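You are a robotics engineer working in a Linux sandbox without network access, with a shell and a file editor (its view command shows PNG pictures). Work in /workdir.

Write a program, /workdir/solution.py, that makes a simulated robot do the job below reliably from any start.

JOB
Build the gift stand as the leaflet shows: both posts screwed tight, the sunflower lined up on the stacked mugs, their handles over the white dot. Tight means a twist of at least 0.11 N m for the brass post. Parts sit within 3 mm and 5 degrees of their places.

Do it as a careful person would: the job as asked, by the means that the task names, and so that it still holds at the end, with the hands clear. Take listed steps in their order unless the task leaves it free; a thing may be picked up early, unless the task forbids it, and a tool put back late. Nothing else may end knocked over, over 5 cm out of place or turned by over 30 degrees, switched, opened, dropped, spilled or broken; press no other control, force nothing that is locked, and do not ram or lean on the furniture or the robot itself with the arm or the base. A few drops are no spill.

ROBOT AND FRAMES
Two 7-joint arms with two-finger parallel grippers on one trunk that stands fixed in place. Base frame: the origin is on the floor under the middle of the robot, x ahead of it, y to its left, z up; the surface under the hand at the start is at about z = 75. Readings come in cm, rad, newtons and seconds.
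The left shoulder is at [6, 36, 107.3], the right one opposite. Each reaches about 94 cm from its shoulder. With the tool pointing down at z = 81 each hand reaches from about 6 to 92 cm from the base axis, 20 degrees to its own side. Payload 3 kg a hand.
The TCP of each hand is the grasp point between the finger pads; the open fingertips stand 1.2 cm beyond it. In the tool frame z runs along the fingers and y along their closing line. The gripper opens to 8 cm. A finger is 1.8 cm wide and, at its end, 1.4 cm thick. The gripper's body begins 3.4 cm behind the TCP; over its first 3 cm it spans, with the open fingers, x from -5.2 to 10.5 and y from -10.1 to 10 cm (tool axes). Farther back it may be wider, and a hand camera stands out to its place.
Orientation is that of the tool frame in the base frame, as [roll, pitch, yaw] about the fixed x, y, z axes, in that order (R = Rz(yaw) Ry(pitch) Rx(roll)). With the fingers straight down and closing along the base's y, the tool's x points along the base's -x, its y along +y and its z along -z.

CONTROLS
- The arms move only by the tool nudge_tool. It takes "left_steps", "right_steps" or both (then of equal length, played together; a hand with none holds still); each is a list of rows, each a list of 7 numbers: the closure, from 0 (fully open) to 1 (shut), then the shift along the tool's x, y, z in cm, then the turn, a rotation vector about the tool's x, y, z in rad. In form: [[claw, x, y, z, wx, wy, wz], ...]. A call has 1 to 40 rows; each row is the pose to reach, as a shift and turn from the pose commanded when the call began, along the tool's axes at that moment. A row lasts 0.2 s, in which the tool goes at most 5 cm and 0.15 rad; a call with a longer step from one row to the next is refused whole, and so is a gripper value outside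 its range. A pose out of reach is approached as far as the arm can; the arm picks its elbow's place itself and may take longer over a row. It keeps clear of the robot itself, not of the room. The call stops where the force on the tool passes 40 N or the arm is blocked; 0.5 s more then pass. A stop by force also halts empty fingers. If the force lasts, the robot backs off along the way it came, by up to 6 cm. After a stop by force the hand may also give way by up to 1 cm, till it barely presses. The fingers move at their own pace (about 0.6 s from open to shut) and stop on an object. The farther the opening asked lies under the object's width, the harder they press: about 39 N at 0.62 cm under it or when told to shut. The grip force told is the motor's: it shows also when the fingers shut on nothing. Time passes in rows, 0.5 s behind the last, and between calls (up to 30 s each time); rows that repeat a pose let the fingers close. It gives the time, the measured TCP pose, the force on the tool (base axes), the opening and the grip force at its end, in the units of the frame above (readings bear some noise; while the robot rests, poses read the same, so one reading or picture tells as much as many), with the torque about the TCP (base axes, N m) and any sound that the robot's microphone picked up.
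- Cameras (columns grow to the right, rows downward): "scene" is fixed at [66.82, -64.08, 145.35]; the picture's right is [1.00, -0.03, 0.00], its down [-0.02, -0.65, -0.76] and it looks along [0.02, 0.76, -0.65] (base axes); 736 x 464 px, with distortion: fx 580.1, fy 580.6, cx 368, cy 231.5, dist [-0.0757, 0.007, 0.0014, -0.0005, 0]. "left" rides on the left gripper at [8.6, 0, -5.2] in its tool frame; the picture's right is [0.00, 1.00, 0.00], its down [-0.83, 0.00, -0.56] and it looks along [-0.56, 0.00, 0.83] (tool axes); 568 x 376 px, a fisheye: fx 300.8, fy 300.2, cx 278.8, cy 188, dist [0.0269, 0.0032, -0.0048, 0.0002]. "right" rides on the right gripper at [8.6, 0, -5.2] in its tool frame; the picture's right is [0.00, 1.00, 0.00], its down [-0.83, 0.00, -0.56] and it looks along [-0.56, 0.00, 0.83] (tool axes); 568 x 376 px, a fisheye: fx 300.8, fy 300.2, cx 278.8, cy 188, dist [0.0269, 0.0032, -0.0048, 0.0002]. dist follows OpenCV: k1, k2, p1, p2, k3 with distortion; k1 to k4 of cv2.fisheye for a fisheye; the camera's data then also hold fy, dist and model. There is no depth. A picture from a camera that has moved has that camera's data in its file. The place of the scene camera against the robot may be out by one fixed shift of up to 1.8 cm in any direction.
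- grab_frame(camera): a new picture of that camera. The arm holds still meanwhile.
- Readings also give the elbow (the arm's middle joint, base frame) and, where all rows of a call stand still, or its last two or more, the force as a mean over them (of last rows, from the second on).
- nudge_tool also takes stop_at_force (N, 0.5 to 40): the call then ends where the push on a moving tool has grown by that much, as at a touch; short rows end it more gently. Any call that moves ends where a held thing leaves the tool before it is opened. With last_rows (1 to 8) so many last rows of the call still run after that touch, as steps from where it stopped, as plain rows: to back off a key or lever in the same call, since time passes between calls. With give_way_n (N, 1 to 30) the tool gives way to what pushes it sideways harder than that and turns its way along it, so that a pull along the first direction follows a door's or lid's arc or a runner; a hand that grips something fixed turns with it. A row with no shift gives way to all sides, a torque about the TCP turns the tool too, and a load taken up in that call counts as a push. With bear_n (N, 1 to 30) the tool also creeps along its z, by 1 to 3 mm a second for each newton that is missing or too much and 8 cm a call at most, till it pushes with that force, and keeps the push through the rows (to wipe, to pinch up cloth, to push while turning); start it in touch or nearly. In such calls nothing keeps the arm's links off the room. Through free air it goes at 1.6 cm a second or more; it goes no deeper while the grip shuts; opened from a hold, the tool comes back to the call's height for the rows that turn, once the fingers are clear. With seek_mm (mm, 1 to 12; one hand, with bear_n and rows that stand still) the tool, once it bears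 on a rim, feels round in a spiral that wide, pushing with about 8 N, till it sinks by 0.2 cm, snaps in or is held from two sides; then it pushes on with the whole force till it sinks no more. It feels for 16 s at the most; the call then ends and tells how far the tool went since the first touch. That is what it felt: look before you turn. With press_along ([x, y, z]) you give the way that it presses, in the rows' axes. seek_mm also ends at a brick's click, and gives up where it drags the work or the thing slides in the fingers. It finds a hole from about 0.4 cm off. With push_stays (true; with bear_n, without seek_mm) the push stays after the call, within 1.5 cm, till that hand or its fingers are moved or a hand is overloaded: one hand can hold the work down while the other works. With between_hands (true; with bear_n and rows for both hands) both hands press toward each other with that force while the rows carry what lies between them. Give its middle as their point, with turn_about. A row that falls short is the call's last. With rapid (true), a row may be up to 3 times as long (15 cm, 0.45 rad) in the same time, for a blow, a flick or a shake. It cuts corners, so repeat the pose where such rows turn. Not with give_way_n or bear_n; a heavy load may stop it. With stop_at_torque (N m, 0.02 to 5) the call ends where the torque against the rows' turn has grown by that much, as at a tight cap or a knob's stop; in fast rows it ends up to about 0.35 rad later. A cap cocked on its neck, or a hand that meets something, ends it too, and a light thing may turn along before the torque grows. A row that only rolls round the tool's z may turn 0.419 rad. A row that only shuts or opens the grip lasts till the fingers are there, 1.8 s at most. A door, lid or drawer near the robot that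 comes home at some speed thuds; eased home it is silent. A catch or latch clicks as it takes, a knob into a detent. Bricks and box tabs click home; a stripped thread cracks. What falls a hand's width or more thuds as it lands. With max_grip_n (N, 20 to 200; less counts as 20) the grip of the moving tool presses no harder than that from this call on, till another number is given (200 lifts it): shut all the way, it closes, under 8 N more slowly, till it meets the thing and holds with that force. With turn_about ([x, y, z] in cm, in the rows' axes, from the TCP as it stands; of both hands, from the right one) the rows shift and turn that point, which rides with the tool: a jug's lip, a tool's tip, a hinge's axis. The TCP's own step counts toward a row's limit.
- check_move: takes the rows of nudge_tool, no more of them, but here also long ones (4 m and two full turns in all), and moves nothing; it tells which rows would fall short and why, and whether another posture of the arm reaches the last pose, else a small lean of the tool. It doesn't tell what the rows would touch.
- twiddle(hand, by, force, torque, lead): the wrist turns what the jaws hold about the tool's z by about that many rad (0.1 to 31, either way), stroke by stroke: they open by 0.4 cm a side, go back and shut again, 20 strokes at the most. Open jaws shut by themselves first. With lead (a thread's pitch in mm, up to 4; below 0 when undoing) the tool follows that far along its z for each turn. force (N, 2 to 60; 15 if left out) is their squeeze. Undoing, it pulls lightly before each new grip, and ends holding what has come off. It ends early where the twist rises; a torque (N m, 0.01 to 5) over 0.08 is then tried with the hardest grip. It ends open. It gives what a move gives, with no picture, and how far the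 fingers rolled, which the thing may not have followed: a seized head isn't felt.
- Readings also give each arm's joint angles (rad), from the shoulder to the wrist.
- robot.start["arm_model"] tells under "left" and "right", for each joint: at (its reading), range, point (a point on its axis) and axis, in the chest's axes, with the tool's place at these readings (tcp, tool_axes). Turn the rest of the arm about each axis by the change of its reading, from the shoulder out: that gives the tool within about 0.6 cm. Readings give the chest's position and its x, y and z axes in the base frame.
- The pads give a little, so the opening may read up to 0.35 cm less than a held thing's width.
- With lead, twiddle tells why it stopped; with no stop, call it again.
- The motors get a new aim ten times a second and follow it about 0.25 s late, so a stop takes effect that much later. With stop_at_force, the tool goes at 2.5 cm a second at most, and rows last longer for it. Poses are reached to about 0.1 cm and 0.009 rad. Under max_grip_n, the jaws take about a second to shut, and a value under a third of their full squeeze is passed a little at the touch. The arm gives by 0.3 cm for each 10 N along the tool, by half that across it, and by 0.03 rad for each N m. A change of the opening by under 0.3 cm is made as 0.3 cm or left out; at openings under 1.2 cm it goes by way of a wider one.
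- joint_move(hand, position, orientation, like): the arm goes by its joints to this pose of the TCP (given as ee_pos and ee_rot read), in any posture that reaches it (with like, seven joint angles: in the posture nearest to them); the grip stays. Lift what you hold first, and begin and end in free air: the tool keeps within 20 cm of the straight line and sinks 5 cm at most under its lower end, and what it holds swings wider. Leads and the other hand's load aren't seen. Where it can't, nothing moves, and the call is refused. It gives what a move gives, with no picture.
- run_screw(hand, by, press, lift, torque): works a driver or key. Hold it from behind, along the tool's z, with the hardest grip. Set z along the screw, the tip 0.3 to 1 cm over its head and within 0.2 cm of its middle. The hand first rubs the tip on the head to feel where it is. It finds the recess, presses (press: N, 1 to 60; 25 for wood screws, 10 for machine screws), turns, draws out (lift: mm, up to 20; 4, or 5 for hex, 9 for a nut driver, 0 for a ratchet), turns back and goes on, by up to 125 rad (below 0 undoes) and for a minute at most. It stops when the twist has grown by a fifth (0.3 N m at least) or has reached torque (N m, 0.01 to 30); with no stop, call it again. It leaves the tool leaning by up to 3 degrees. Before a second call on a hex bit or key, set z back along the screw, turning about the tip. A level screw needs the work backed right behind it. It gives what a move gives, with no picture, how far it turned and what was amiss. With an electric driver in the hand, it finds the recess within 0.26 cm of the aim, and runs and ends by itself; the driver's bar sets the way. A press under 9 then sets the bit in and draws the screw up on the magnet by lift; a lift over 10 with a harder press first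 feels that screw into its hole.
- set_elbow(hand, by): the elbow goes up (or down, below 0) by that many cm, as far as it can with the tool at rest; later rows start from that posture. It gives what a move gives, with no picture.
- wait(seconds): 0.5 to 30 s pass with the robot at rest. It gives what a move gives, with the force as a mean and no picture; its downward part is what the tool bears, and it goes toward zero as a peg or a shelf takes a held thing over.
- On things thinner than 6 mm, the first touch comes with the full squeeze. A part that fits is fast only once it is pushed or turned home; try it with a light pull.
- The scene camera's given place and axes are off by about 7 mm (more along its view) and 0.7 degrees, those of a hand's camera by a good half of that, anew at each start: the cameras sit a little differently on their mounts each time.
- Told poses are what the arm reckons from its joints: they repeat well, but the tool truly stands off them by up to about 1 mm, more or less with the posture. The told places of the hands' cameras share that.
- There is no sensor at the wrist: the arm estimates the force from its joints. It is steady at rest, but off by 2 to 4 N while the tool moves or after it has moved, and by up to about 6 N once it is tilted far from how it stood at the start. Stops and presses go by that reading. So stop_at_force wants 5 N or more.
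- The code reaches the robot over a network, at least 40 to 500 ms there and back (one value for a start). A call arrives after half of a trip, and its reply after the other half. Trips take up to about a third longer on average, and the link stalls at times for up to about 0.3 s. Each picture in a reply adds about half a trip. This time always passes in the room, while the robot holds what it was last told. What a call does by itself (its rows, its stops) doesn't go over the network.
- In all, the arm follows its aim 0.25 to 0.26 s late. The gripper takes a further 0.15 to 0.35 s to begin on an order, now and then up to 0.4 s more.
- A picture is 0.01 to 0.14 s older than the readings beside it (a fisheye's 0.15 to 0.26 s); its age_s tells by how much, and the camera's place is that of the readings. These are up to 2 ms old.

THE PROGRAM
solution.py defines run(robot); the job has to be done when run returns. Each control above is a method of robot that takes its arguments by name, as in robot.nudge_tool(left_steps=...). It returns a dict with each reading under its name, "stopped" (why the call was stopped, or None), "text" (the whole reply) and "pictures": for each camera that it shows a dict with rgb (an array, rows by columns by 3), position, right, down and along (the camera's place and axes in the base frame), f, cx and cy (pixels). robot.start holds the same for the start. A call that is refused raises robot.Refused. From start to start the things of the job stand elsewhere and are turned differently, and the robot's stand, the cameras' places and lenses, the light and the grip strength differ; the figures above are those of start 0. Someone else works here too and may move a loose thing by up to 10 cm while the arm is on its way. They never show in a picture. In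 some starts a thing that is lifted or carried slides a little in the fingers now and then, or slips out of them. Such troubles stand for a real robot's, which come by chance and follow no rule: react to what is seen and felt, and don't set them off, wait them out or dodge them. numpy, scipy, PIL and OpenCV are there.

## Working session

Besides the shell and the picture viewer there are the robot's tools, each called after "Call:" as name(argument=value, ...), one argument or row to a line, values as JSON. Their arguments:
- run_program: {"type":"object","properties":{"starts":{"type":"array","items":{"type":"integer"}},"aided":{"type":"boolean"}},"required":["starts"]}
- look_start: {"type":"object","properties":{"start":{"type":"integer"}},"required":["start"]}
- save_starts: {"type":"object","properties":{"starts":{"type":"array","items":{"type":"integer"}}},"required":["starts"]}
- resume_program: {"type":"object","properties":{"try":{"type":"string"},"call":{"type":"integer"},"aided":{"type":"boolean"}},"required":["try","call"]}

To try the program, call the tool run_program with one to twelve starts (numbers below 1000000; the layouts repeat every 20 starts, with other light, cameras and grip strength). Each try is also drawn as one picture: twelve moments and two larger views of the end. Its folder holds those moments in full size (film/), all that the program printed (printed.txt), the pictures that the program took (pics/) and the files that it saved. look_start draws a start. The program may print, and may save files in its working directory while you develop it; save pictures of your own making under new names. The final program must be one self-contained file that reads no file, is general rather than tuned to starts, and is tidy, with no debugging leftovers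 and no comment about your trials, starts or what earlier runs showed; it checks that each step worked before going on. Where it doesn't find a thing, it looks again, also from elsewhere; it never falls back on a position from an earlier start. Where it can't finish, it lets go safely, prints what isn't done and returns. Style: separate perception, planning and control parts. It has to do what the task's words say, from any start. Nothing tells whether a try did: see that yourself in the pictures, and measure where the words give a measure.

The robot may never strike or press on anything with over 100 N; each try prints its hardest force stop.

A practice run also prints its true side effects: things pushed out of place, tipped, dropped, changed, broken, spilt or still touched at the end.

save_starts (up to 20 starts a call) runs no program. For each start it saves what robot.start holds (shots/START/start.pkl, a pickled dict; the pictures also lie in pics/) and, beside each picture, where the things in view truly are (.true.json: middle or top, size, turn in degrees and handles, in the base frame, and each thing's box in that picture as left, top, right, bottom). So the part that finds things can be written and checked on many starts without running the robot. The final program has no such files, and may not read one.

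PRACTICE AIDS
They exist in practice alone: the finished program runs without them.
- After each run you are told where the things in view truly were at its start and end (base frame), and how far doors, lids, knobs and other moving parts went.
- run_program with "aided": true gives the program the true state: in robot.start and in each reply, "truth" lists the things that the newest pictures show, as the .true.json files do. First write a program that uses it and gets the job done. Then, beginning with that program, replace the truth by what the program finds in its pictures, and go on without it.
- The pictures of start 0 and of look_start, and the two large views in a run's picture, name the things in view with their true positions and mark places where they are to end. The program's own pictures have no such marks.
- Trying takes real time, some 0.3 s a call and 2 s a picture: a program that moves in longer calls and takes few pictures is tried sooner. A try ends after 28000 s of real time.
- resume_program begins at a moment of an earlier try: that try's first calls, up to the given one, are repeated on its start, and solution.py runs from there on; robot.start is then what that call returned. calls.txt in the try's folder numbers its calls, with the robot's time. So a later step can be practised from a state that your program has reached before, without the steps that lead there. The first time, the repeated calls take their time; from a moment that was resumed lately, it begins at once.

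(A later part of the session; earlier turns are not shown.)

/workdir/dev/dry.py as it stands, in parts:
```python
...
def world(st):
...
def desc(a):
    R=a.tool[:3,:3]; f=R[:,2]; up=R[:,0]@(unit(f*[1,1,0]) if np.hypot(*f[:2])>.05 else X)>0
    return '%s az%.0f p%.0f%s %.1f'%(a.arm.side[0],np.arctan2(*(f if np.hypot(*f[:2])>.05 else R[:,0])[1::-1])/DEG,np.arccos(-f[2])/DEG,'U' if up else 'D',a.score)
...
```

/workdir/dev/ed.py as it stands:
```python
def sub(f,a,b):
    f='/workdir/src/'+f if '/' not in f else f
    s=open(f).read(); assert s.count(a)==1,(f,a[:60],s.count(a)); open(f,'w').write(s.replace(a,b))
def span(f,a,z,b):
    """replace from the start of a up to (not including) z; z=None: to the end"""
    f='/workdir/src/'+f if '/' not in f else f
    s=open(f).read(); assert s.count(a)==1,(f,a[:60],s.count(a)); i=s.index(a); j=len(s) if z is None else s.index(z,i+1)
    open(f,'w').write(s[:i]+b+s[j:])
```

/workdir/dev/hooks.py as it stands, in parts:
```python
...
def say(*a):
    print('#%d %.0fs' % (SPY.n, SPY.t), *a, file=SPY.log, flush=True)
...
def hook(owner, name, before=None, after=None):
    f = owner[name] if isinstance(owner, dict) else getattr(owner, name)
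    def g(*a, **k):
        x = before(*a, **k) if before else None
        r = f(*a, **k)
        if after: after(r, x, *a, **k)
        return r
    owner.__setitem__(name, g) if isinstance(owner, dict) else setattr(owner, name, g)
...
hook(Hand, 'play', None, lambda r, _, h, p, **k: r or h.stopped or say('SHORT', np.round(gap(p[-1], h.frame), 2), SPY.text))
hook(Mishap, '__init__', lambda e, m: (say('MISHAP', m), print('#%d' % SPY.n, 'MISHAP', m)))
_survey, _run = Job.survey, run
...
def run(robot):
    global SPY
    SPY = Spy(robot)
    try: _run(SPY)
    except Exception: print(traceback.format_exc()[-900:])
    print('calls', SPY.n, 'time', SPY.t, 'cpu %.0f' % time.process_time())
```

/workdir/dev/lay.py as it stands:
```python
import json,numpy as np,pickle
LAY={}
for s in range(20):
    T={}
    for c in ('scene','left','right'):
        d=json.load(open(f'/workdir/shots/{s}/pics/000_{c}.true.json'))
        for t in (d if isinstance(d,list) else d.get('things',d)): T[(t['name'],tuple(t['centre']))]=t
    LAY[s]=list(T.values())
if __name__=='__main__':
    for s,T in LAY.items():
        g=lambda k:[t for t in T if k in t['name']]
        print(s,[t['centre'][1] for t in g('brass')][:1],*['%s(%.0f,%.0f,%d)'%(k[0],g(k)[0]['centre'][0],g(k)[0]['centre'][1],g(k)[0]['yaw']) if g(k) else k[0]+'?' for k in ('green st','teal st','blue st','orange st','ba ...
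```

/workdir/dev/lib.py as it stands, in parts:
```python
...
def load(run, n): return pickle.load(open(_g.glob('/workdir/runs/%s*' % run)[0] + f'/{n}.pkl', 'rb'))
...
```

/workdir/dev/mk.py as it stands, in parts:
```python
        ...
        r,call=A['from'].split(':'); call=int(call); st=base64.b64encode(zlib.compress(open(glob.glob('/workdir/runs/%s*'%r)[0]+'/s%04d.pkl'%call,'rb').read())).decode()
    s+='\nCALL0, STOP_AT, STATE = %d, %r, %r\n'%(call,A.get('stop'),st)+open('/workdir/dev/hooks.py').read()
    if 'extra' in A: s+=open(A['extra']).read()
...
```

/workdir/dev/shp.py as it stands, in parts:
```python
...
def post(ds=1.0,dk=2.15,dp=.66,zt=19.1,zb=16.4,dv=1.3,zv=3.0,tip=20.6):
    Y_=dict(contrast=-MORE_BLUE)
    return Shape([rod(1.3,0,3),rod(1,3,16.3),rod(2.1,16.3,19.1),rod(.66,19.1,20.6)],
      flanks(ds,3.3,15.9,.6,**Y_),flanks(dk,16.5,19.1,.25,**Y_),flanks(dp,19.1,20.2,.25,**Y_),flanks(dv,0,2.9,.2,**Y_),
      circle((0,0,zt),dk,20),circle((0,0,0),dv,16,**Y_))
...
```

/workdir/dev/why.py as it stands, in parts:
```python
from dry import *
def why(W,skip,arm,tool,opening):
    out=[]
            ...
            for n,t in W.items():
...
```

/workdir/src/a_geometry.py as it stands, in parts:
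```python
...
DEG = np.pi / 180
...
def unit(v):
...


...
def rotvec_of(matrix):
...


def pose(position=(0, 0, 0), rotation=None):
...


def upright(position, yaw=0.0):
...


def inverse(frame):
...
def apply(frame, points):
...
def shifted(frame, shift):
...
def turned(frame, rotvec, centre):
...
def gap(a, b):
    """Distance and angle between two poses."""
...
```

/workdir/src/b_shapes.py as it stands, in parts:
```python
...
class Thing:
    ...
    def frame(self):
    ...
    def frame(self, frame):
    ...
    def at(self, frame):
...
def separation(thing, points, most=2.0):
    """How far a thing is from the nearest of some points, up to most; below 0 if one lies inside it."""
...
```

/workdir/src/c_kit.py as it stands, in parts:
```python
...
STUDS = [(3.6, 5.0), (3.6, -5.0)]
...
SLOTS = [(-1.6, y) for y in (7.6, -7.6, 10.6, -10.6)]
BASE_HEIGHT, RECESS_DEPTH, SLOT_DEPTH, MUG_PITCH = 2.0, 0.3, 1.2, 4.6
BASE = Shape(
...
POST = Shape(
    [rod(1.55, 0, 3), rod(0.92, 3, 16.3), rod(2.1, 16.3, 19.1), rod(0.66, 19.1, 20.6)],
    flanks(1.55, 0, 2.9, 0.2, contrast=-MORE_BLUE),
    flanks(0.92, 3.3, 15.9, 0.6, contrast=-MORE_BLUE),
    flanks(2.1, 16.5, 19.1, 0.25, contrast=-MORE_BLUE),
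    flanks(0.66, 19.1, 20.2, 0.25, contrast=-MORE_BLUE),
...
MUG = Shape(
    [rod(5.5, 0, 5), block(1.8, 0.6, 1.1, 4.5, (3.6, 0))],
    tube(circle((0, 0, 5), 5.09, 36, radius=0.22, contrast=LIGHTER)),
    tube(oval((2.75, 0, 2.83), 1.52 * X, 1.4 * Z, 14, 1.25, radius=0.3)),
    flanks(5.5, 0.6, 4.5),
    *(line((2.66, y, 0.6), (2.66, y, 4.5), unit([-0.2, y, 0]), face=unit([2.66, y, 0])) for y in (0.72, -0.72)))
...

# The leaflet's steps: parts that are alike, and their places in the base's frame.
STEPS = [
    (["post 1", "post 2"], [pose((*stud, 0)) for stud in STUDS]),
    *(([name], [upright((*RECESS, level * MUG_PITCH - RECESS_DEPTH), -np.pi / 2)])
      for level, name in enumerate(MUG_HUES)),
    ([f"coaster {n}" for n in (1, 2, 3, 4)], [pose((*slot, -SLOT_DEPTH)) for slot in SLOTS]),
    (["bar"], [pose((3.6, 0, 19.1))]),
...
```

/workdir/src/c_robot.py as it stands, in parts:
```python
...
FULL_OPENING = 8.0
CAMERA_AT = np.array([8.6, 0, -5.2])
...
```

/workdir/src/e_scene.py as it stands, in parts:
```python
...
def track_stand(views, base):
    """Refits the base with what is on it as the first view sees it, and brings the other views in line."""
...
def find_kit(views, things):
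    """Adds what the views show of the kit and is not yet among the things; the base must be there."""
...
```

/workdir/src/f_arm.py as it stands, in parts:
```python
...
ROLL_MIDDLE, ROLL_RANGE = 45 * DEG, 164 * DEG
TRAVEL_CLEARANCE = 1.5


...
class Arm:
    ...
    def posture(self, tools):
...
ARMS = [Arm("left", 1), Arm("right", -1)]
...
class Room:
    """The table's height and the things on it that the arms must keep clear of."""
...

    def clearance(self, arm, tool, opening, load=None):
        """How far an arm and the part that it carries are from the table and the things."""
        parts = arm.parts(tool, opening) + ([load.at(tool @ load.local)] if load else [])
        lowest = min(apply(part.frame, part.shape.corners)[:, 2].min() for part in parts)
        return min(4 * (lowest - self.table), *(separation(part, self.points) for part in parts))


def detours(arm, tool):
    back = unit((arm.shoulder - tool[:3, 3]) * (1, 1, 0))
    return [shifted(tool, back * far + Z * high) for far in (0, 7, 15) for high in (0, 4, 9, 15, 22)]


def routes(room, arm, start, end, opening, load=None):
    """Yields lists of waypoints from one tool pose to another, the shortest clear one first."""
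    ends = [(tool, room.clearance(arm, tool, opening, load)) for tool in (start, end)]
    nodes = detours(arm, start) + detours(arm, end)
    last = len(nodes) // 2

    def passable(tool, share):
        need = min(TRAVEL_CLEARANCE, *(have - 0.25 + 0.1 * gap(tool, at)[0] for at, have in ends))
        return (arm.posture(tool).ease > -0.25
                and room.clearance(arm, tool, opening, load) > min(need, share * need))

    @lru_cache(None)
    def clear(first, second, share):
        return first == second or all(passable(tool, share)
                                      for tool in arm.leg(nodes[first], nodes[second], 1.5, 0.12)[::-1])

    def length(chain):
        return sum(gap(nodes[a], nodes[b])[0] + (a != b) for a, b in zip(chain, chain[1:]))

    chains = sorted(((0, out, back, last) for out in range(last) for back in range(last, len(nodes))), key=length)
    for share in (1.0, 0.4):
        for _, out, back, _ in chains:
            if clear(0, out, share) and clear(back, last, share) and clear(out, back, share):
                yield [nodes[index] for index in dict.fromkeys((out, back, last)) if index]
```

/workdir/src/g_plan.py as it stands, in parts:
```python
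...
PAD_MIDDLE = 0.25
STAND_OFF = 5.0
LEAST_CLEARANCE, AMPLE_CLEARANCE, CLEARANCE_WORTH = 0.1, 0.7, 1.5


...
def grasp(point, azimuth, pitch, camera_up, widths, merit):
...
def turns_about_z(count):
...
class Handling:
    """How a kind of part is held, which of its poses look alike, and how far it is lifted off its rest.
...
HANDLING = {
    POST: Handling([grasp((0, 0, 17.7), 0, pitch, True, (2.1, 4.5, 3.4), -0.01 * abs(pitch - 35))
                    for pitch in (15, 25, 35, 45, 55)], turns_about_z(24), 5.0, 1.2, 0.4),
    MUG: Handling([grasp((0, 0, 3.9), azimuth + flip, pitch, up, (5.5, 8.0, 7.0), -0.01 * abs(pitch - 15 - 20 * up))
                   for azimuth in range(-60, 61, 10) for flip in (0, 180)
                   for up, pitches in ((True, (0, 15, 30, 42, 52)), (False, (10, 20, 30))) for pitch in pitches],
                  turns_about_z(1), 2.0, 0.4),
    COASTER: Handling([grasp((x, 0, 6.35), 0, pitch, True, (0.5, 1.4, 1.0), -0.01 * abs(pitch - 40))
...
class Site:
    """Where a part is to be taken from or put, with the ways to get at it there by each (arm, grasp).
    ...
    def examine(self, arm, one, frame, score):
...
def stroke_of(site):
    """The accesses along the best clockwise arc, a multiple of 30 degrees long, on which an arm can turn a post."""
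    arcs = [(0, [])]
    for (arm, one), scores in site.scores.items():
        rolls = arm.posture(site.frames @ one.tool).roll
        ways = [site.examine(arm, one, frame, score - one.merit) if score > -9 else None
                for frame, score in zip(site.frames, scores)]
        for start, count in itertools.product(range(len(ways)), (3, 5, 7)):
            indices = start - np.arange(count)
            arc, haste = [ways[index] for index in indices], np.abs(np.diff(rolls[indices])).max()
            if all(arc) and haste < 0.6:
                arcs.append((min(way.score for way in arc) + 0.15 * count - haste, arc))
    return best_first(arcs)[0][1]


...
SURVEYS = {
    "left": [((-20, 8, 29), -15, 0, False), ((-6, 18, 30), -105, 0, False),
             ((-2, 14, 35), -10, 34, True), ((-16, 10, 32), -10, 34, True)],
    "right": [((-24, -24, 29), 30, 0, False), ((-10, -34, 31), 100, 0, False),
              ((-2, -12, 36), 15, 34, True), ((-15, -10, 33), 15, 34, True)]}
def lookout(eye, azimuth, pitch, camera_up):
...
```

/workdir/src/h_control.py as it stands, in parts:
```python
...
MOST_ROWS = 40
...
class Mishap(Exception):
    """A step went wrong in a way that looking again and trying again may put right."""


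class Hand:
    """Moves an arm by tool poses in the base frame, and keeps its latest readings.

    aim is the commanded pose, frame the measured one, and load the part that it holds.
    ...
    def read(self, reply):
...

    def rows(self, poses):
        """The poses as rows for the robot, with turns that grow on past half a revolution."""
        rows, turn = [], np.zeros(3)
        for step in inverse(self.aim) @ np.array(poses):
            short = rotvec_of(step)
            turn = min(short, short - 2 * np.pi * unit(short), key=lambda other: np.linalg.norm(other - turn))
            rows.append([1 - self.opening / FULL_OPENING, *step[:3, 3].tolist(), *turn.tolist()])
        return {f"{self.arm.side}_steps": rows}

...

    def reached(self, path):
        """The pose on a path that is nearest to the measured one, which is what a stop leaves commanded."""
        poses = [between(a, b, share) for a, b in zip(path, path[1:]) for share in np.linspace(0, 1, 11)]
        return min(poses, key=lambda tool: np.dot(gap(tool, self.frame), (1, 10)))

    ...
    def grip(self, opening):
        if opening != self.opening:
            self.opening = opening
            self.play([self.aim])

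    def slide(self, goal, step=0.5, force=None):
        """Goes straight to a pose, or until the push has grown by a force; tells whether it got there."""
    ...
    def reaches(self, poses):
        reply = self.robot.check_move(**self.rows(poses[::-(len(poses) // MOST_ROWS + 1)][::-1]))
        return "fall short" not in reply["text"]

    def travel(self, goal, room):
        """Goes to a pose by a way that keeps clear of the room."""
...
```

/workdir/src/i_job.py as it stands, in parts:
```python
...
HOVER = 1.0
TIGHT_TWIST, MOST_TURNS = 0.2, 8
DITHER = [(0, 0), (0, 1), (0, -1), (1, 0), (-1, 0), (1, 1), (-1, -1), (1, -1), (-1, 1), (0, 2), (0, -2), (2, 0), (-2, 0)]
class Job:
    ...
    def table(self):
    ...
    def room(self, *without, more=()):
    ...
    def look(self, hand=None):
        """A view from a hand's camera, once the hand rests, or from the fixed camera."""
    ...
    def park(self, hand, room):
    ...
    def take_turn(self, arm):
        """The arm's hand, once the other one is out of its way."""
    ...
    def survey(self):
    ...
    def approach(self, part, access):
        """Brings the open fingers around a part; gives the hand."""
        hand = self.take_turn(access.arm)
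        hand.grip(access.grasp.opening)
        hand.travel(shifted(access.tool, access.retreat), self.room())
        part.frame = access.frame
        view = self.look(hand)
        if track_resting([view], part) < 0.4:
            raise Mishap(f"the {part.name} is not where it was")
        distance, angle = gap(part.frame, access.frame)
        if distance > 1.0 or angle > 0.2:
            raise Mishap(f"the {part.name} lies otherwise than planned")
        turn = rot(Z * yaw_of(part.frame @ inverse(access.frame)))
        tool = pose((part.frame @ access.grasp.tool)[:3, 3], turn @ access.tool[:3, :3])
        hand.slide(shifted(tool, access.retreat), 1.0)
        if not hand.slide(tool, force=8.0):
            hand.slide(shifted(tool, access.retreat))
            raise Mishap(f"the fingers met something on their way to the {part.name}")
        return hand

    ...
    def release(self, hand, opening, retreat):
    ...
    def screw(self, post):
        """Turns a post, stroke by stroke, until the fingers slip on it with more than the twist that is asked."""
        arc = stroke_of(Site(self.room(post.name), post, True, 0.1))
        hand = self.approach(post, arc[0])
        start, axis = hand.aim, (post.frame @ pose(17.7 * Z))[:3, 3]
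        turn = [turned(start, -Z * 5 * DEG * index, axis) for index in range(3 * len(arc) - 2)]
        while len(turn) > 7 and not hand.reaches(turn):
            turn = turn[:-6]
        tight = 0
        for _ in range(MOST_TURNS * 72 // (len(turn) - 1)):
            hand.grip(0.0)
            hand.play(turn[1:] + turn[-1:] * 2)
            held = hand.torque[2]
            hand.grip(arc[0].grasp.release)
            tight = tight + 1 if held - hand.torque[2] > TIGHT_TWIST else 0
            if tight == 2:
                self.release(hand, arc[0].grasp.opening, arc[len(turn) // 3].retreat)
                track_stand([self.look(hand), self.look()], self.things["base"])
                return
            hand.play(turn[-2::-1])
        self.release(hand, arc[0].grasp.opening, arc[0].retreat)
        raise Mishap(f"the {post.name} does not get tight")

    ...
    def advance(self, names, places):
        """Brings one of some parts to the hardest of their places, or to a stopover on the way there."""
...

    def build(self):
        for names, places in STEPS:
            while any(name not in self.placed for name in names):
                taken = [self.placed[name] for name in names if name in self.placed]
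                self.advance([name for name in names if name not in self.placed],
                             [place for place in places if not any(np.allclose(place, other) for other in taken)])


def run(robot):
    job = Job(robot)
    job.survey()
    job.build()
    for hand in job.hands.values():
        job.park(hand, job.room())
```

```bash
cd /workdir; cat > dev/lg.sh <<'EOF'
#!/bin/bash
# lg.sh run : log without plain moves
cat /workdir/runs/$1*/log.txt | grep -v 's     [lr] ' | cut -c1-${2:-210}
EOF
chmod +x dev/lg.sh; dev/lg.sh 019; ./py - <<'EOF'
import re
L=[l for l in open('runs/019_start0/log.txt') if re.search(r's     [lr] ',l)]
o=[]
for a,b in zip(L,L[1:]):
    if re.search(r' (8|14|20) c1.00',a) and ' 1 c0.57' in b:
        T=lambda l:eval(re.search(r'T (\[.*?\])',l)[1]); F=eval(re.search(r'F (\[.*?\])',a)[1])
        o.append('%s%s %.2f/%.2f F%.0f'%(a.split()[2],a.split()[3],T(a)[2],T(a)[2]-T(b)[2],(F[0]**2+F[1]**2)**.5))
print(' | '.join(o))
EOF
```

```text
#41 0s STEP (['post 1', 'post 2'],) cpu 1
#41 0s approach post 1 r az76 p45U w2.1 s2.4
#47 69s resting post 1 0.69 [ 81.85 -16.9   75.41   0.07  -0.22  75.88] moved [-0.01 -0.   -0.    0.26 -0.04 -0.15] TRUE [81.8, -17.0, 85.7] yaw -90.0 tilt 0 z [75.4, 96.0]
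#51 78s put post 1 r az15 p45U w2.1 s2.1 [85.5   8.59 77.02  0.02 -0.   15.07]
#57 98s stand 0.98 [81.94  3.64 76.98  0.    0.    0.02] TRUE [81.9, 3.5, 76.6] yaw -90.0 tilt 0 z [75.0, 78.2]
#57 98s held post 1 0.65 [85.45  8.81 79.28  0.67  0.02 14.99] moved [-0.03  0.19 -0.01  0.52  0.14  0.06] TRUE [85.5, 8.6, 89.6] yaw -151.0 tilt 0 z [79.3, 99.9]
#64 110s stand 0.99 [81.98  3.62 76.97  0.    0.    0.22] TRUE [81.9, 3.5, 76.6] yaw -90.0 tilt 0 z [75.0, 78.2]
#64 110s placed post 1 off [ 0.04  0.05  0.42  0.19 -0.21 -0.04] TRUE [85.5, 8.5, 87.7] yaw -151.0 tilt 0 z [77.4, 98.0]
#64 110s approach post 1 l az45 p55U w2.1 s2.4
#71 124s resting post 1 0.49 [85.56  8.58 77.43  0.05 -0.26 46.71] moved [-0.02 -0.07  0.   -0.12  0.04  1.68] TRUE [85.5, 8.5, 87.7] yaw -151.0 tilt 0 z [77.4, 98.0]
#273 458s stand 0.99 [82.07  3.56 77.02  0.    0.    0.67] TRUE [82.0, 3.5, 76.6] yaw -89.0 tilt 0 z [75.0, 78.2]
#273 458s STEP (['post 2'],) cpu 13
#273 458s approach post 2 r az-30 p35U w2.1 s2.5
#280 471s resting post 2 0.53 [ 88.74 -16.83  75.41   0.41  -0.49 -28.43] moved [ 0.05  0.07 -0.    0.13  0.06  1.98] TRUE [88.6, -17.0, 85.7] yaw -90.0 tilt 0 z [75.4, 96.0]
#284 480s put post 2 r az1 p35U w2.1 s2.5 [85.73 -1.4  77.02  0.    0.    0.67]
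#289 484s stand 0.93 [82.01  3.64 76.97  0.    0.    0.67] TRUE [82.0, 3.5, 76.6] yaw -89.0 tilt 0 z [75.0, 78.2]
#289 484s held post 2 0.74 [85.7  -1.47 79.24 -0.38  0.33  0.71] moved [-0.07 -0.02 -0.01 -0.21  0.3   0.03] TRUE [85.8, -1.5, 89.5] yaw -61.0 tilt 1 z [79.2, 99.9]
#296 497s stand 0.99 [82.02  3.67 76.95  0.    0.    0.74] TRUE [82.0, 3.5, 76.6] yaw -89.0 tilt 0 z [75.0, 78.2]
#296 497s placed post 2 off [-0.04  0.09  0.31  0.08 -0.22  0.39] TRUE [85.7, -1.4, 87.7] yaw -61.0 tilt 0 z [77.4, 98.0]
#296 497s approach post 2 r az76 p55U w2.1 s2.4
#302 513s resting post 2 0.60 [85.7  -1.16 77.33  0.54 -0.42 72.77] moved [ 0.15  0.02 -0.    0.35 -0.48 -3.28] TRUE [85.7, -1.4, 87.7] yaw -61.0 tilt 0 z [77.4, 98.0]
#524 890s SHORT [0.65 0.01] ['left_joint angles: [-0.321, -0.435, 0.185, 2.531, 0.086, 1.044, -2.566]', 'right_joint angles: [0.086, 1.059, 0.426, 1.009, 0.717, 0.703, 1.614]', "right joints allow a turn about 
#612 1040s stand 0.99 [82.08  3.65 76.95  0.    0.    0.39] TRUE [82.0, 3.5, 76.6] yaw -90.0 tilt 0 z [75.0, 78.2]
#612 1040s STEP (['green mug'],) cpu 20
#612 1040s approach green mug l az-61 p30D w5.5 s2.3
#619 1053s resting green mug 0.87 [ 78.93  27.03  75.02   0.     0.   169.21] moved [-0.13  0.2  -0.    0.    0.    0.29] TRUE [78.1, 27.3, 77.5] yaw 169.0 tilt 0 z [75.0, 80.0]
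#623 1061s put green mug l az40 p30D w5.5 s1.9 [ 80.68   3.64  76.65   0.     0.   -89.61]
#628 1068s stand 0.96 [82.1   3.54 77.05  0.    0.    0.53] TRUE [82.0, 3.5, 76.6] yaw -90.0 tilt 0 z [75.0, 78.2]
#628 1068s held green mug 0.60 [ 80.52   3.61  78.13   0.05  -0.23 -89.47] moved [-0.02  0.02 -0.06  0.27 -0.14  0.29] TRUE [80.4, 2.7, 80.7] yaw -90.0 tilt 0 z [78.2, 83.2]
#635 1080s stand 0.99 [82.08  3.54 77.06  0.    0.    0.54] TRUE [82.0, 3.5, 76.6] yaw -90.0 tilt 0 z [75.0, 78.2]
#635 1080s placed green mug off [ 0.22 -0.   -0.16  0.17 -0.27 -0.8 ] TRUE [80.6, 2.6, 79.0] yaw -90.0 tilt 0 z [76.5, 81.5]
#635 1080s STEP (['teal mug'],) cpu 25
#635 1080s approach teal mug l az39 p20D w5.5 s2.3
#640 1087s resting teal mug 0.14 [ 65.21  10.71  75.02   0.     0.   -80.5 ] moved [-0.09  0.14  0.    0.    0.    0.11] TRUE [63.6, 15.4, 77.5] yaw -82.0 tilt 0 z [75.0, 80.0]
#640 1087s MISHAP the teal mug is not where it was
l8 0.31/-0.01 F2 | l8 0.34/0.11 F1 | l8 0.25/-0.02 F0 | l8 0.19/-0.02 F1 | l8 0.39/0.06 F1 | l8 0.33/-0.02 F1 | l8 0.28/-0.03 F2 | l8 0.46/-0.03 F2 | l8 0.22/-0.02 F2 | l8 0.18/0.08 F2 | l8 0.28/-0.08 F5 | l8 0.23/-0.05 F0 | l8 0.33/-0.05 F1 | l8 0.31/0.11 F1 | l8 0.49/0.04 F0 | l8 0.36/0.07 F1 | l8 0.27/0.00 F0 | l8 0.40/0.05 F1 | l8 0.38/0.00 F1 | l8 0.31/0.00 F0 | l8 0.20/-0.01 F0 | l8 0.22/-0.01 F1 | l8 0.19/-0.16 F2 | l8 0.16/-0.03 F2 | l8 0.24/-0.02 F3 | l8 0.38/-0.06 F2 | l8 0.35/0.06 F2 | l8 0.24/-0.10 F1 | l8 0.37/0.01 F1 | l8 0.19/-0.02 F2 | l8 0.33/-0.04 F2 | l8 0.28/-0.03 F1 | l8 0.45/0.16 F1 | l8 0.38/0.02 F1 | l8 0.38/-0.02 F2 | l8 0.40/-0.02 F2 | l8 0.37/0.01 F2 | l8 0.32/0.00 F1 | l8 0.35/-0.01 F1 | l8 0.46/0.09 F2 | l8 0.43/-0.01 F1 | l8 0.36/0.00 F1 | l8 0.31/0.01 F2 | l8 0.29/-0.03 F3 | l8 0.47/0.07 F2 | l8 0.41/-0.05 F1 | l8 0.40/0.08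 F2 | l8 0.55/0.28 F2 | l8 0.80/0.46 F4 | r8 -0.03/-0.02 F1 | r8 0.06/0.01 F1 | r8 0.10/0.02 F1 | r8 -0.13/-0.14 F2 | r8 -0.01/-0.02 F3 | r8 -0.14/-0.16 F2 | r8 0.01/-0.06 F1 | r8 0.06/0.08 F2 | r8 0.09/0.03 F2 | r8 -0.05/-0.01 F1 | r8 -0.09/-0.12 F2 | r8 -0.09/-0.15 F2 | r8 -0.01/-0.09 F1 | r8 -0.08/0.01 F2 | r8 0.06/0.09 F1 | r8 0.02/-0.20 F1 | r8 -0.08/-0.05 F4 | r8 0.18/-0.01 F3 | r8 0.12/0.00 F2 | r8 0.04/0.00 F2 | r8 0.17/-0.02 F1 | r8 0.08/-0.11 F3 | r8 0.04/0.03 F2 | r8 0.10/0.04 F2 | r8 -0.01/0.09 F2 | r8 0.12/0.05 F2 | r8 0.15/0.09 F2 | r8 0.09/0.07 F1 | r8 -0.09/-0.11 F4 | r8 0.09/-0.02 F3 | r8 -0.08/-0.15 F3 | r8 0.10/-0.09 F1 | r8 0.00/0.07 F3 | r8 0.05/-0.02 F3 | r8 -0.13/0.00 F2 | r8 0.11/0.09 F2 | r8 0.08/0.11 F5 | r8 -0.03/-0.02 F3 | r8 -0.04/-0.12 F4 | r8 0.02/0.07 F3 | r8 0.14/-0.03 F1 | r8 0.07/0.07 F3 | r8 0.01/0.06 F2 | r8 0.00/-0.07 F1 | r8 -0.12/-0.10 F2 | r8 -0.05/-0.03 F3 | r8 0.00/-0.15 F3 | r8 0.15/0.11 F3 | r8 0.23/0.28 F2 | r8 0.20/0.10 F3 | r8 0.19/0.26 F4 | r8 0.21/0.18 F2 | r8 0.33/0.32 F4 | r8 0.18/0.08 F3 | r8 0.14/0.05 F3 | r8 0.20/0.20 F1 | r8 0.22/0.15 F2 | r8 0.22/0.18 F2 | r8 0.23/0.13 F1 | r8 0.36/0.19 F2 | r8 0.18/0.04 F0 | r8 0.19/0.09 F0 | r8 0.22/0.11 F0 | r8 0.38/0.34 F2 | r8 0.13/0.18 F1 | r8 0.18/0.19 F1 | r8 0.36/0.26 F1 | r8 0.19/0.08 F3 | r8 0.27/0.20 F2 | r8 0.25/0.18 F2 | r8 0.03/0.02 F1 | r8 0.14/-0.02 F2 | r8 0.40/0.31 F3 | r8 0.02/-0.12 F2 | r8 0.41/0.30 F3 | r8 0.21/0.28 F1
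```

```bash
cd /workdir && cat > /tmp/t.py <<'EOF'
from dry import *
for st in (0,8,7):
  W=world(st); B=W['base'].frame
  for i,p in enumerate(STUDS):
    n='post %d'%(i+1); W[n].frame=B@pose((*p,.4))
    site=Site(Room(75,[t for k,t in W.items() if k!=n]),W[n],True,.1); out=[]
    for (arm,one),scores in site.scores.items():
        rolls=arm.posture(site.frames@one.tool).roll
        ways=[site.examine(arm,one,f,s-one.merit) if s>-9 else None for f,s in zip(site.frames,scores)]
        for count in (5,7):
            c=[]
            for start in range(24):
                ix=start-np.arange(count); arc=[ways[k] for k in ix]; h=np.abs(np.diff(rolls[ix])).max()
                if all(arc) and h<1: c.append((min(w.score for w in arc)-h,'%d:%s h%.2f m%.1f'%(count,desc(arc[0])[:-4],h,min(w.score for w in arc))))
            if c: out.append(max(c)[1])
    print(st,n,' | '.join(out))
EOF
./py /tmp/t.py
```

```text
0 post 1 5:l az30 p25U h0.40 m2.2 | 5:l az45 p35U h0.53 m2.0 | 5:l az-30 p45U h0.19 m1.6 | 5:l az-30 p55U h0.67 m1.8
0 post 2 
8 post 1 5:l az30 p15U h0.32 m2.2 | 5:l az45 p25U h0.41 m2.3 | 5:l az45 p35U h0.60 m2.2 | 5:l az-30 p45U h0.14 m2.0 | 5:l az-30 p55U h0.59 m2.0 | 7:l az45 p55U h0.74 m2.1
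8 post 2 
7 post 1 5:l az45 p15U h0.32 m2.3 | 7:l az60 p15U h0.32 m1.9 | 5:l az45 p25U h0.42 m2.5 | 7:l az60 p25U h0.42 m1.7 | 5:l az60 p35U h0.44 m2.2 | 5:l az-30 p45U h0.12 m2.1 | 5:l az-30 p55U h0.44 m2.1 | 7:l az60 p55U h0.72 m2.1
7 post 2 
```

```bash
cd /workdir && ./py - <<'EOF'
from ed import *
span('g_plan.py','    POST: Handling(','    MUG: Handling','''    POST: Handling([grasp(POST_HOLD, 0, pitch, up, (2.1, 4.5, 3.4), -0.01 * abs(pitch - 25) - 0.2 * up)
                    for pitch in (15, 25, 35, 45) for up in (False, True)], turns_about_z(24), 5.0, 1.2, 0.4),
''')
sub('g_plan.py','STAND_OFF = 5.0\n','STAND_OFF = 5.0\nPOST_HOLD = (0, 0, 18.3)\n')
sub('i_job.py','(post.frame @ pose(17.7 * Z))[:3, 3]','apply(post.frame, POST_HOLD)')
EOF
sed -i 's/for count in (5,7)/for count in (7,9)/; s/B@pose((\*p,.4))/B@pose((*p,0))/' /tmp/t.py; ./py /tmp/t.py
```

```text
0 post 1 7:l az30 p25D h0.40 m2.3 | 7:l az30 p35D h0.60 m2.2 | 9:l az45 p35D h0.60 m2.0
0 post 2 
8 post 1 7:l az30 p15D h0.32 m2.2 | 9:l az45 p15D h0.32 m1.8 | 7:l az30 p25D h0.41 m2.5 | 9:l az45 p25D h0.41 m2.3 | 7:l az45 p35D h0.61 m2.2 | 9:l az45 p35D h0.61 m2.2
8 post 2 
7 post 1 7:l az30 p15D h0.32 m2.5 | 9:l az45 p15D h0.32 m2.2 | 7:l az60 p15U h0.32 m1.9 | 7:l az45 p25D h0.42 m2.5 | 9:l az45 p25D h0.42 m2.5 | 7:l az60 p25U h0.42 m1.7 | 7:l az60 p35D h0.67 m2.1 | 9:l az60 p35D h0.67 m2.1
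7 post 2 7:l az30 p25D h0.40 m1.7
```

```bash
cd /workdir && cat > /tmp/t2.py <<'EOF'
from why import *
W=world(0); B=W['base'].frame
for i,p in enumerate(STUDS): W['post %d'%(i+1)].frame=B@pose((*p,0))
for p,up in ((25,False),(35,False),(25,True)):
  g=grasp(POST_HOLD,0,p,up,(2.1,4.5,3.4),0)
  print(p,up,[(az,*why(W,'post 2',ARMS[1],W['post 2'].frame@upright((0,0,0),az*DEG)@g.tool,4.5)) for az in range(-45,91,15)])
EOF
./py /tmp/t2.py
```

```text
25 False [(-45, [], -1.36), (-30, [], -0.55), (-15, [(0.34, 0, 8, 'post 1')], 0.09), (0, [], 0.53), (15, [], 0.77), (30, [], 0.79), (45, [], 0.57), (60, [], 0.15), (75, [], -0.46), (90, [], -1.25)]
35 False [(-45, [], -1.01), (-30, [(0.57, 0, 9, 'post 1')], 0.05), (-15, [(0.1, 0, 8, 'post 1')], 0.83), (0, [], 1.0), (15, [], 0.78), (30, [], 0.76), (45, [], 1.0), (60, [], 0.92), (75, [], 0.16), (90, [], -0.86)]
25 True [(-45, [], -1.36), (-30, [], -0.55), (-15, [(0.34, 0, 8, 'post 1')], 0.09), (0, [], 0.53), (15, [], 0.77), (30, [], 0.79), (45, [], -0.03), (60, [], -0.62), (75, [], -0.46), (90, [], -1.25)]
```

```bash
cd /workdir && ./py - <<'EOF'
from ed import *
sub('c_kit.py','2.0, 0.3, 1.2, 4.6','2.0, 0.5, 1.2, 4.6')
sub('g_plan.py','turns_about_z(1), 2.0, 0.4)','turns_about_z(1), 2.0, RECESS_DEPTH)')
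sub('g_plan.py','+ 0.15 * count - haste','+ 0.3 * count - haste')
sub('g_plan.py','if all(arc) and haste < 0.6:','if all(arc) and haste < 0.65:')
sub('g_plan.py','site.examine(arm, one, frame, score - one.merit)','site.examine(arm, one, frame, score)')
span('f_arm.py','    def clearance(self, arm','def detours','''    def margins(self, arm, tool, opening, load=None):
        """How far an arm and the part that it carries are from the things, and how high over the table."""
        parts = arm.parts(tool, opening) + ([load.at(tool @ load.local)] if load else [])
        height = min(apply(part.frame, part.shape.corners)[:, 2].min() for part in parts) - self.table
        return np.array([min(separation(part, self.points) for part in parts), height])

    def clearance(self, arm, tool, opening):
        return min(self.margins(arm, tool, opening) * (1, 4))


''')
sub('f_arm.py','TRAVEL_CLEARANCE = 1.5\n','TRAVEL_MARGINS, MARGIN_SLOPES = np.array([1.5, 6.0]), np.array([0.1, 0.4])\n')
sub('f_arm.py','(tool, room.clearance(arm, tool, opening, load)) for','(tool, room.margins(arm, tool, opening, load)) for')
span('f_arm.py','        need = min(TRAVEL_CLEARANCE','    @lru_cache(None)','''        need = np.min([TRAVEL_MARGINS, *(have - 0.25 + MARGIN_SLOPES * gap(tool, at)[0] for at, have in ends)], 0)
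        return (arm.posture(tool).ease > -0.25
                and np.all(room.margins(arm, tool, opening, load) > np.minimum(need, share * need)))

''')
span('h_control.py','    def rows(','    def reached(','''    def rows(self, poses, openings):
        """The poses as rows for the robot, with turns that grow on past half a revolution."""
        rows, turn = [], np.zeros(3)
        for step, opening in zip(inverse(self.aim) @ np.array(poses), openings):
            short = rotvec_of(step)
            turn = min(short, short - 2 * np.pi * unit(short), key=lambda other: np.linalg.norm(other - turn))
            rows.append([1 - opening / FULL_OPENING, *step[:3, 3].tolist(), *turn.tolist()])
        return {f"{self.arm.side}_steps": rows}

    def play(self, poses, openings=None, **options):
        """Goes through the poses; tells whether the last one was reached without a stop."""
        openings = openings or [self.opening] * len(poses)
        for first in range(0, len(poses), MOST_ROWS):
            chunk, widths = poses[first:first + MOST_ROWS], openings[first:first + MOST_ROWS]
            self.read(self.robot.nudge_tool(**self.rows(chunk, widths), **options))
            self.aim = self.reached([self.aim, *chunk]) if self.stopped else chunk[-1]
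            self.opening = widths[-1]
            distance, angle = gap(self.aim, self.frame)
            if distance > 0.6 or angle > 0.05:
                self.aim = self.frame
                return False
            if self.stopped:
                return False
        return True

''')
sub('h_control.py','''            self.opening = opening
            self.play([self.aim])
''','''            self.play([self.aim], [opening])

    def twist(self, readings):
        """The mean of some readings of the torque about the vertical, the first being the one at hand."""
        total = self.torque[2]
        for _ in range(readings - 1):
            self.read(self.robot.wait(seconds=0.5))
            total += self.torque[2]
        return total / readings
''')
sub('h_control.py','''        reply = self.robot.check_move(**self.rows(poses[::-(len(poses) // MOST_ROWS + 1)][::-1]))
        return "fall short" not in reply["text"]''','''        rows = self.rows(poses[::-(len(poses) // MOST_ROWS + 1)][::-1], itertools.repeat(self.opening))
        return "fall short" not in self.robot.check_move(**rows)["text"]''')
span('i_job.py','        turn = [turned(start','    # The leaflet','''        turn = [turned(start, -Z * 7.5 * DEG * index, axis) for index in range(2 * len(arc) - 1)]
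        while len(turn) > 5 and not hand.reaches(turn):
            turn = turn[:-4]
        back, opened, twists = [], arc[0].grasp.release, [0.0]
        while min(twists[-3:]) < TIGHT_TWIST and len(twists) * (len(turn) - 1) < 48 * MOST_TURNS:
            if not hand.play([*back, start, *turn, turn[-1]], [opened] * (len(back) + 1) + [0.0] * (len(turn) + 1)):
                break
            readings = 4 if twists[-1] > TIGHT_TWIST else 1
            held = hand.twist(readings)
            hand.grip(opened)
            twists.append(held - hand.twist(readings))
            back = turn[-2::-1]
        self.release(hand, arc[0].grasp.opening, min(arc, key=lambda way: gap(way.tool, hand.frame)[1]).retreat)
        track_stand([self.look(hand), self.look()], self.things["base"])
        if min(twists[-3:]) < TIGHT_TWIST:
            raise Mishap(f"the {post.name} did not get tight")

''')
sub('i_job.py','TIGHT_TWIST, MOST_TURNS = 0.2, 8','TIGHT_TWIST, MOST_TURNS = 0.16, 8\nPATIENCE = 5')
span('i_job.py','    def build(self):','def run(','''    def search(self, near):
        """Looks for the missing parts from one lookout after another, the nearest to a place first."""
        base = self.things["base"]
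        lookouts = [(hand, lookout(base.position + eye + 4 * Z, *turn))
                    for hand in self.hands.values() for eye, *turn in SURVEYS[hand.arm.side]]
        views = [self.look()]
        for hand, tool in sorted(lookouts, key=lambda entry: np.linalg.norm(apply(entry[1], CAMERA_AT) - near)):
            self.take_turn(hand.arm).travel(tool, self.room())
            views.append(self.look(hand))
            find_kit(views, self.things)
            if all(name in self.things for names, _ in STEPS for name in names):
                return

    def recover(self, mishap):
        if mishap.lost:
            hand = min(self.hands.values(), key=lambda hand: gap(hand.frame, mishap.lost.frame)[0])
            hand.slide(shifted(hand.aim, 6 * Z), force=10.0)
            del self.things[mishap.lost.name]
            self.search(mishap.lost.position)

    def build(self):
        for names, places in STEPS:
            mishaps = 0
            while any(name not in self.placed for name in names):
                taken = [self.placed[name] for name in names if name in self.placed]
                try:
                    self.advance([name for name in names if name not in self.placed],
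                                 [place for place in places if not any(np.allclose(place, other) for other in taken)])
                except Mishap as mishap:
                    mishaps += 1
                    if mishaps > PATIENCE or any(hand.load for hand in self.hands.values()):
                        raise
                    self.recover(mishap)


''')
sub('i_job.py','raise Mishap(f"the {part.name} is not where it was")','raise Mishap(f"the {part.name} is not where it was", lost=part)')
sub('h_control.py','''may put right."""
''','''may put right."""

    def __init__(self, what, lost=None):
        super().__init__(what)
        self.lost = lost
''')
H='/workdir/dev/hooks.py'
sub(H,"lambda e, m: (say","lambda e, m, **k: (say")
sub(H,"hook(Mishap,","hook(Hand, 'twist', None, lambda r, _, h, n: say('   tw', n, '%.2f' % r, 'yaw %.4f' % rotvec_of(h.frame @ inverse(h.aim))[2]))\nhook(Mishap,")
sub(H,"except Exception: print(traceback.format_exc()[-900:])","except Exception as e: print(repr(e) if isinstance(e, (Mishap, SystemError)) else traceback.format_exc()[-700:])")
EOF
cat > /tmp/x.py <<'EOF'

def _run(robot):
    k = int(round(robot.start['left_ee_pos'][0] * 100))
    if abs(k - 5992) < 3: STEPS[:] = STEPS[1:6]
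    else: STEPS[:] = [STEPS[0], *STEPS[6:]]
    job = Job(robot); job.survey(); job.build()
    for hand in job.hands.values(): job.park(hand, job.room())
EOF
./py dev/mk.py extra=/tmp/x.py
```

```text
(no output)
```

Call:
run_program(
  starts=[0,2],
  aided=true,
)

```text
start 0: the program ran to its end; ended at 112 s after 49 calls; force stops 0; side effects: stand mug0 is still touched; picture: runs/020_start0/film.png
truly, at the start (base frame, cm): green stacking mug middle [78.1, 27.3, 77.5], turned 169.0 degrees; teal stacking mug middle [65.2, 9.7, 77.5], turned -80.0 degrees; blue stacking mug middle [89.7, 26.5, 77.5], turned 25.0 degrees; orange stacking mug middle [67.3, 23.1, 77.5], turned -113.0 degrees; bamboo bar middle [71.5, 3.5, 76.8], turned -90.0 degrees; sunflower coaster middle [63.2, 0.9, 78.9], turned 90.0 degrees; mocha spoon middle [64.9, -17.0, 80.6], turned -90.0 degrees; sunflower coaster middle [63.2, -2.4, 78.9], turned 90.0 degrees; mocha spoon middle [68.2, -17.0, 80.6], turned -90.0 degrees; sunflower coaster middle [63.2, -5.7, 78.9], turned 90.0 degrees; mocha spoon middle [71.5, -17.0, 80.6], turned -90.0 degrees; sunflower coaster middle [63.2, -8.9, 78.9], turned -90.0 degrees; mocha spoon middle [74.8, -17.0, 80.6], turned -90.0 degrees; brass post middle [81.8, -17.0, 85.7], turned -90.0 degrees; brass post middle [88.6, -17.0, 85.7], turned -90.0 degrees; cream tape roll middle [64.2, -30.7, 75.9], turned -90.0 degrees
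truly, at the end (base frame, cm): green stacking mug middle [78.1, 27.3, 77.5], turned 169.0 degrees; teal stacking mug middle [65.2, 9.7, 77.5], turned -80.0 degrees; blue stacking mug middle [89.7, 26.5, 77.5], turned 25.0 degrees; orange stacking mug middle [67.3, 23.1, 77.5], turned -113.0 degrees; bamboo bar middle [71.5, 3.5, 76.8], turned -90.0 degrees; sunflower coaster middle [63.2, 0.9, 78.9], turned 90.0 degrees; mocha spoon middle [64.9, -17.0, 80.6], turned -90.0 degrees; sunflower coaster middle [63.2, -2.4, 78.9], turned 90.0 degrees; mocha spoon middle [68.2, -17.0, 80.6], turned -90.0 degrees; sunflower coaster middle [63.2, -5.7, 78.9], turned 90.0 degrees; mocha spoon middle [71.5, -17.0, 80.6], turned -90.0 degrees; sunflower coaster middle [63.2, -8.9, 78.9], turned -90.0 degrees; mocha spoon middle [74.8, -17.0, 80.6], turned -90.0 degrees; brass post middle [81.8, -17.0, 85.7], turned -90.0 degrees; brass post middle [88.6, -17.0, 85.7], turned -90.0 degrees; slate stand base middle [81.9, 3.5, 76.6], turned -90.0 degrees
taken)])
                 ^^^^^^^^^^^^^^^^^^^^^^^^^^^^^^^^^^^^^^^^^^^^^^^^^^^^^^^^^^^^^^^^^^^^^^^^^^^^^^^^^^^^^
  File "solution.py", line 1581, in g
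    r = f(*a, **k)
  File "solution.py", line 1485, in advance
    self.put(self.pick(part, way.pick), way.put, handling.rim, handling.rest)
             ~~~~~~~~~^^^^^^^^^^^^^^^^
  File "solution.py", line 1390, in pick
    hand.grip(0.0)
    ~~~~~~~~~^^^^^
  File "solution.py", line 1264, in grip
    self.play([self.aim], [opening])
    ~~~~~~~~~^^^^^^^^^^^^^^^^^^^^^^^
  File "solution.py", line 1582, in g
    if after: after(r, x, *a, **k)
              ~~~~~^^^^^^^^^^^^^^^
TypeError: <lambda>() takes 4 positional arguments but 5 were given

calls 49 time 111.4 cpu 175

start 2: the program ran to its end; ended at 96 s after 42 calls; force stops 0; side effects: none; picture: runs/020_start2/film.png
truly, at the start (base frame, cm): green stacking mug middle [75.4, 25.5, 77.5], turned -100.0 degrees; teal stacking mug middle [65.2, 9.0, 77.5], turned -95.0 degrees; blue stacking mug middle [90.5, 22.8, 77.5], turned 82.0 degrees; orange stacking mug middle [62.8, 21.1, 77.5], turned -32.0 degrees; bamboo bar middle [71.5, 3.5, 76.8], turned -90.0 degrees; sunflower coaster middle [63.2, 0.9, 78.9], turned 90.0 degrees; mocha spoon middle [64.9, -17.0, 80.6], turned -90.0 degrees; sunflower coaster middle [63.2, -2.4, 78.9], turned 90.0 degrees; mocha spoon middle [68.2, -17.0, 80.6], turned -90.0 degrees; sunflower coaster middle [63.2, -5.7, 78.9], turned 90.0 degrees; mocha spoon middle [71.5, -17.0, 80.6], turned -90.0 degrees; sunflower coaster middle [63.2, -8.9, 78.9], turned -90.0 degrees; mocha spoon middle [74.8, -17.0, 80.6], turned -90.0 degrees; brass post middle [81.8, -17.0, 85.7], turned -90.0 degrees; brass post middle [88.6, -17.0, 85.7], turned -90.0 degrees; tape spool middle [61.7, -55.0, 77.1], turned -90.0 degrees
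truly, at the end (base frame, cm): green stacking mug middle [75.4, 25.5, 77.5], turned -100.0 degrees; teal stacking mug middle [65.2, 9.0, 77.5], turned -95.0 degrees; blue stacking mug middle [90.5, 22.8, 77.5], turned 82.0 degrees; orange stacking mug middle [62.8, 21.1, 77.5], turned -32.0 degrees; bamboo bar middle [71.5, 3.5, 76.8], turned -90.0 degrees; sunflower coaster middle [63.2, 0.9, 78.9], turned 90.0 degrees; mocha spoon middle [64.9, -17.0, 80.6], turned -90.0 degrees; sunflower coaster middle [63.2, -2.4, 78.9], turned 90.0 degrees; mocha spoon middle [68.2, -17.0, 80.6], turned -90.0 degrees; sunflower coaster middle [63.2, -5.7, 78.9], turned 90.0 degrees; mocha spoon middle [71.5, -17.0, 80.6], turned -90.0 degrees; sunflower coaster middle [63.2, -8.9, 78.9], turned -90.0 degrees; mocha spoon middle [74.8, -17.0, 80.6], turned -90.0 degrees; brass post middle [81.8, -17.0, 85.7], turned -90.0 degrees; brass post middle [88.6, -17.0, 85.7], turned -90.0 degrees; tape spool middle [61.7, -41.0, 77.1], turned -90.0 degrees
 "solution.py", line 1485, in advance
    self.put(self.pick(part, way.pick), way.put, handling.rim, handling.rest)
             ~~~~~~~~~^^^^^^^^^^^^^^^^
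  File "solution.py", line 1389, in pick
    hand = self.approach(part, access)
  File "solution.py", line 1581, in g
    r = f(*a, **k)
  File "solution.py", line 1371, in approach
    hand.grip(access.grasp.opening)
    ~~~~~~~~~^^^^^^^^^^^^^^^^^^^^^^
  File "solution.py", line 1264, in grip
    self.play([self.aim], [opening])
    ~~~~~~~~~^^^^^^^^^^^^^^^^^^^^^^^
  File "solution.py", line 1582, in g
    if after: after(r, x, *a, **k)
              ~~~~~^^^^^^^^^^^^^^^
TypeError: <lambda>() takes 4 positional arguments but 5 were given

calls 42 time 96.4 cpu 177
```

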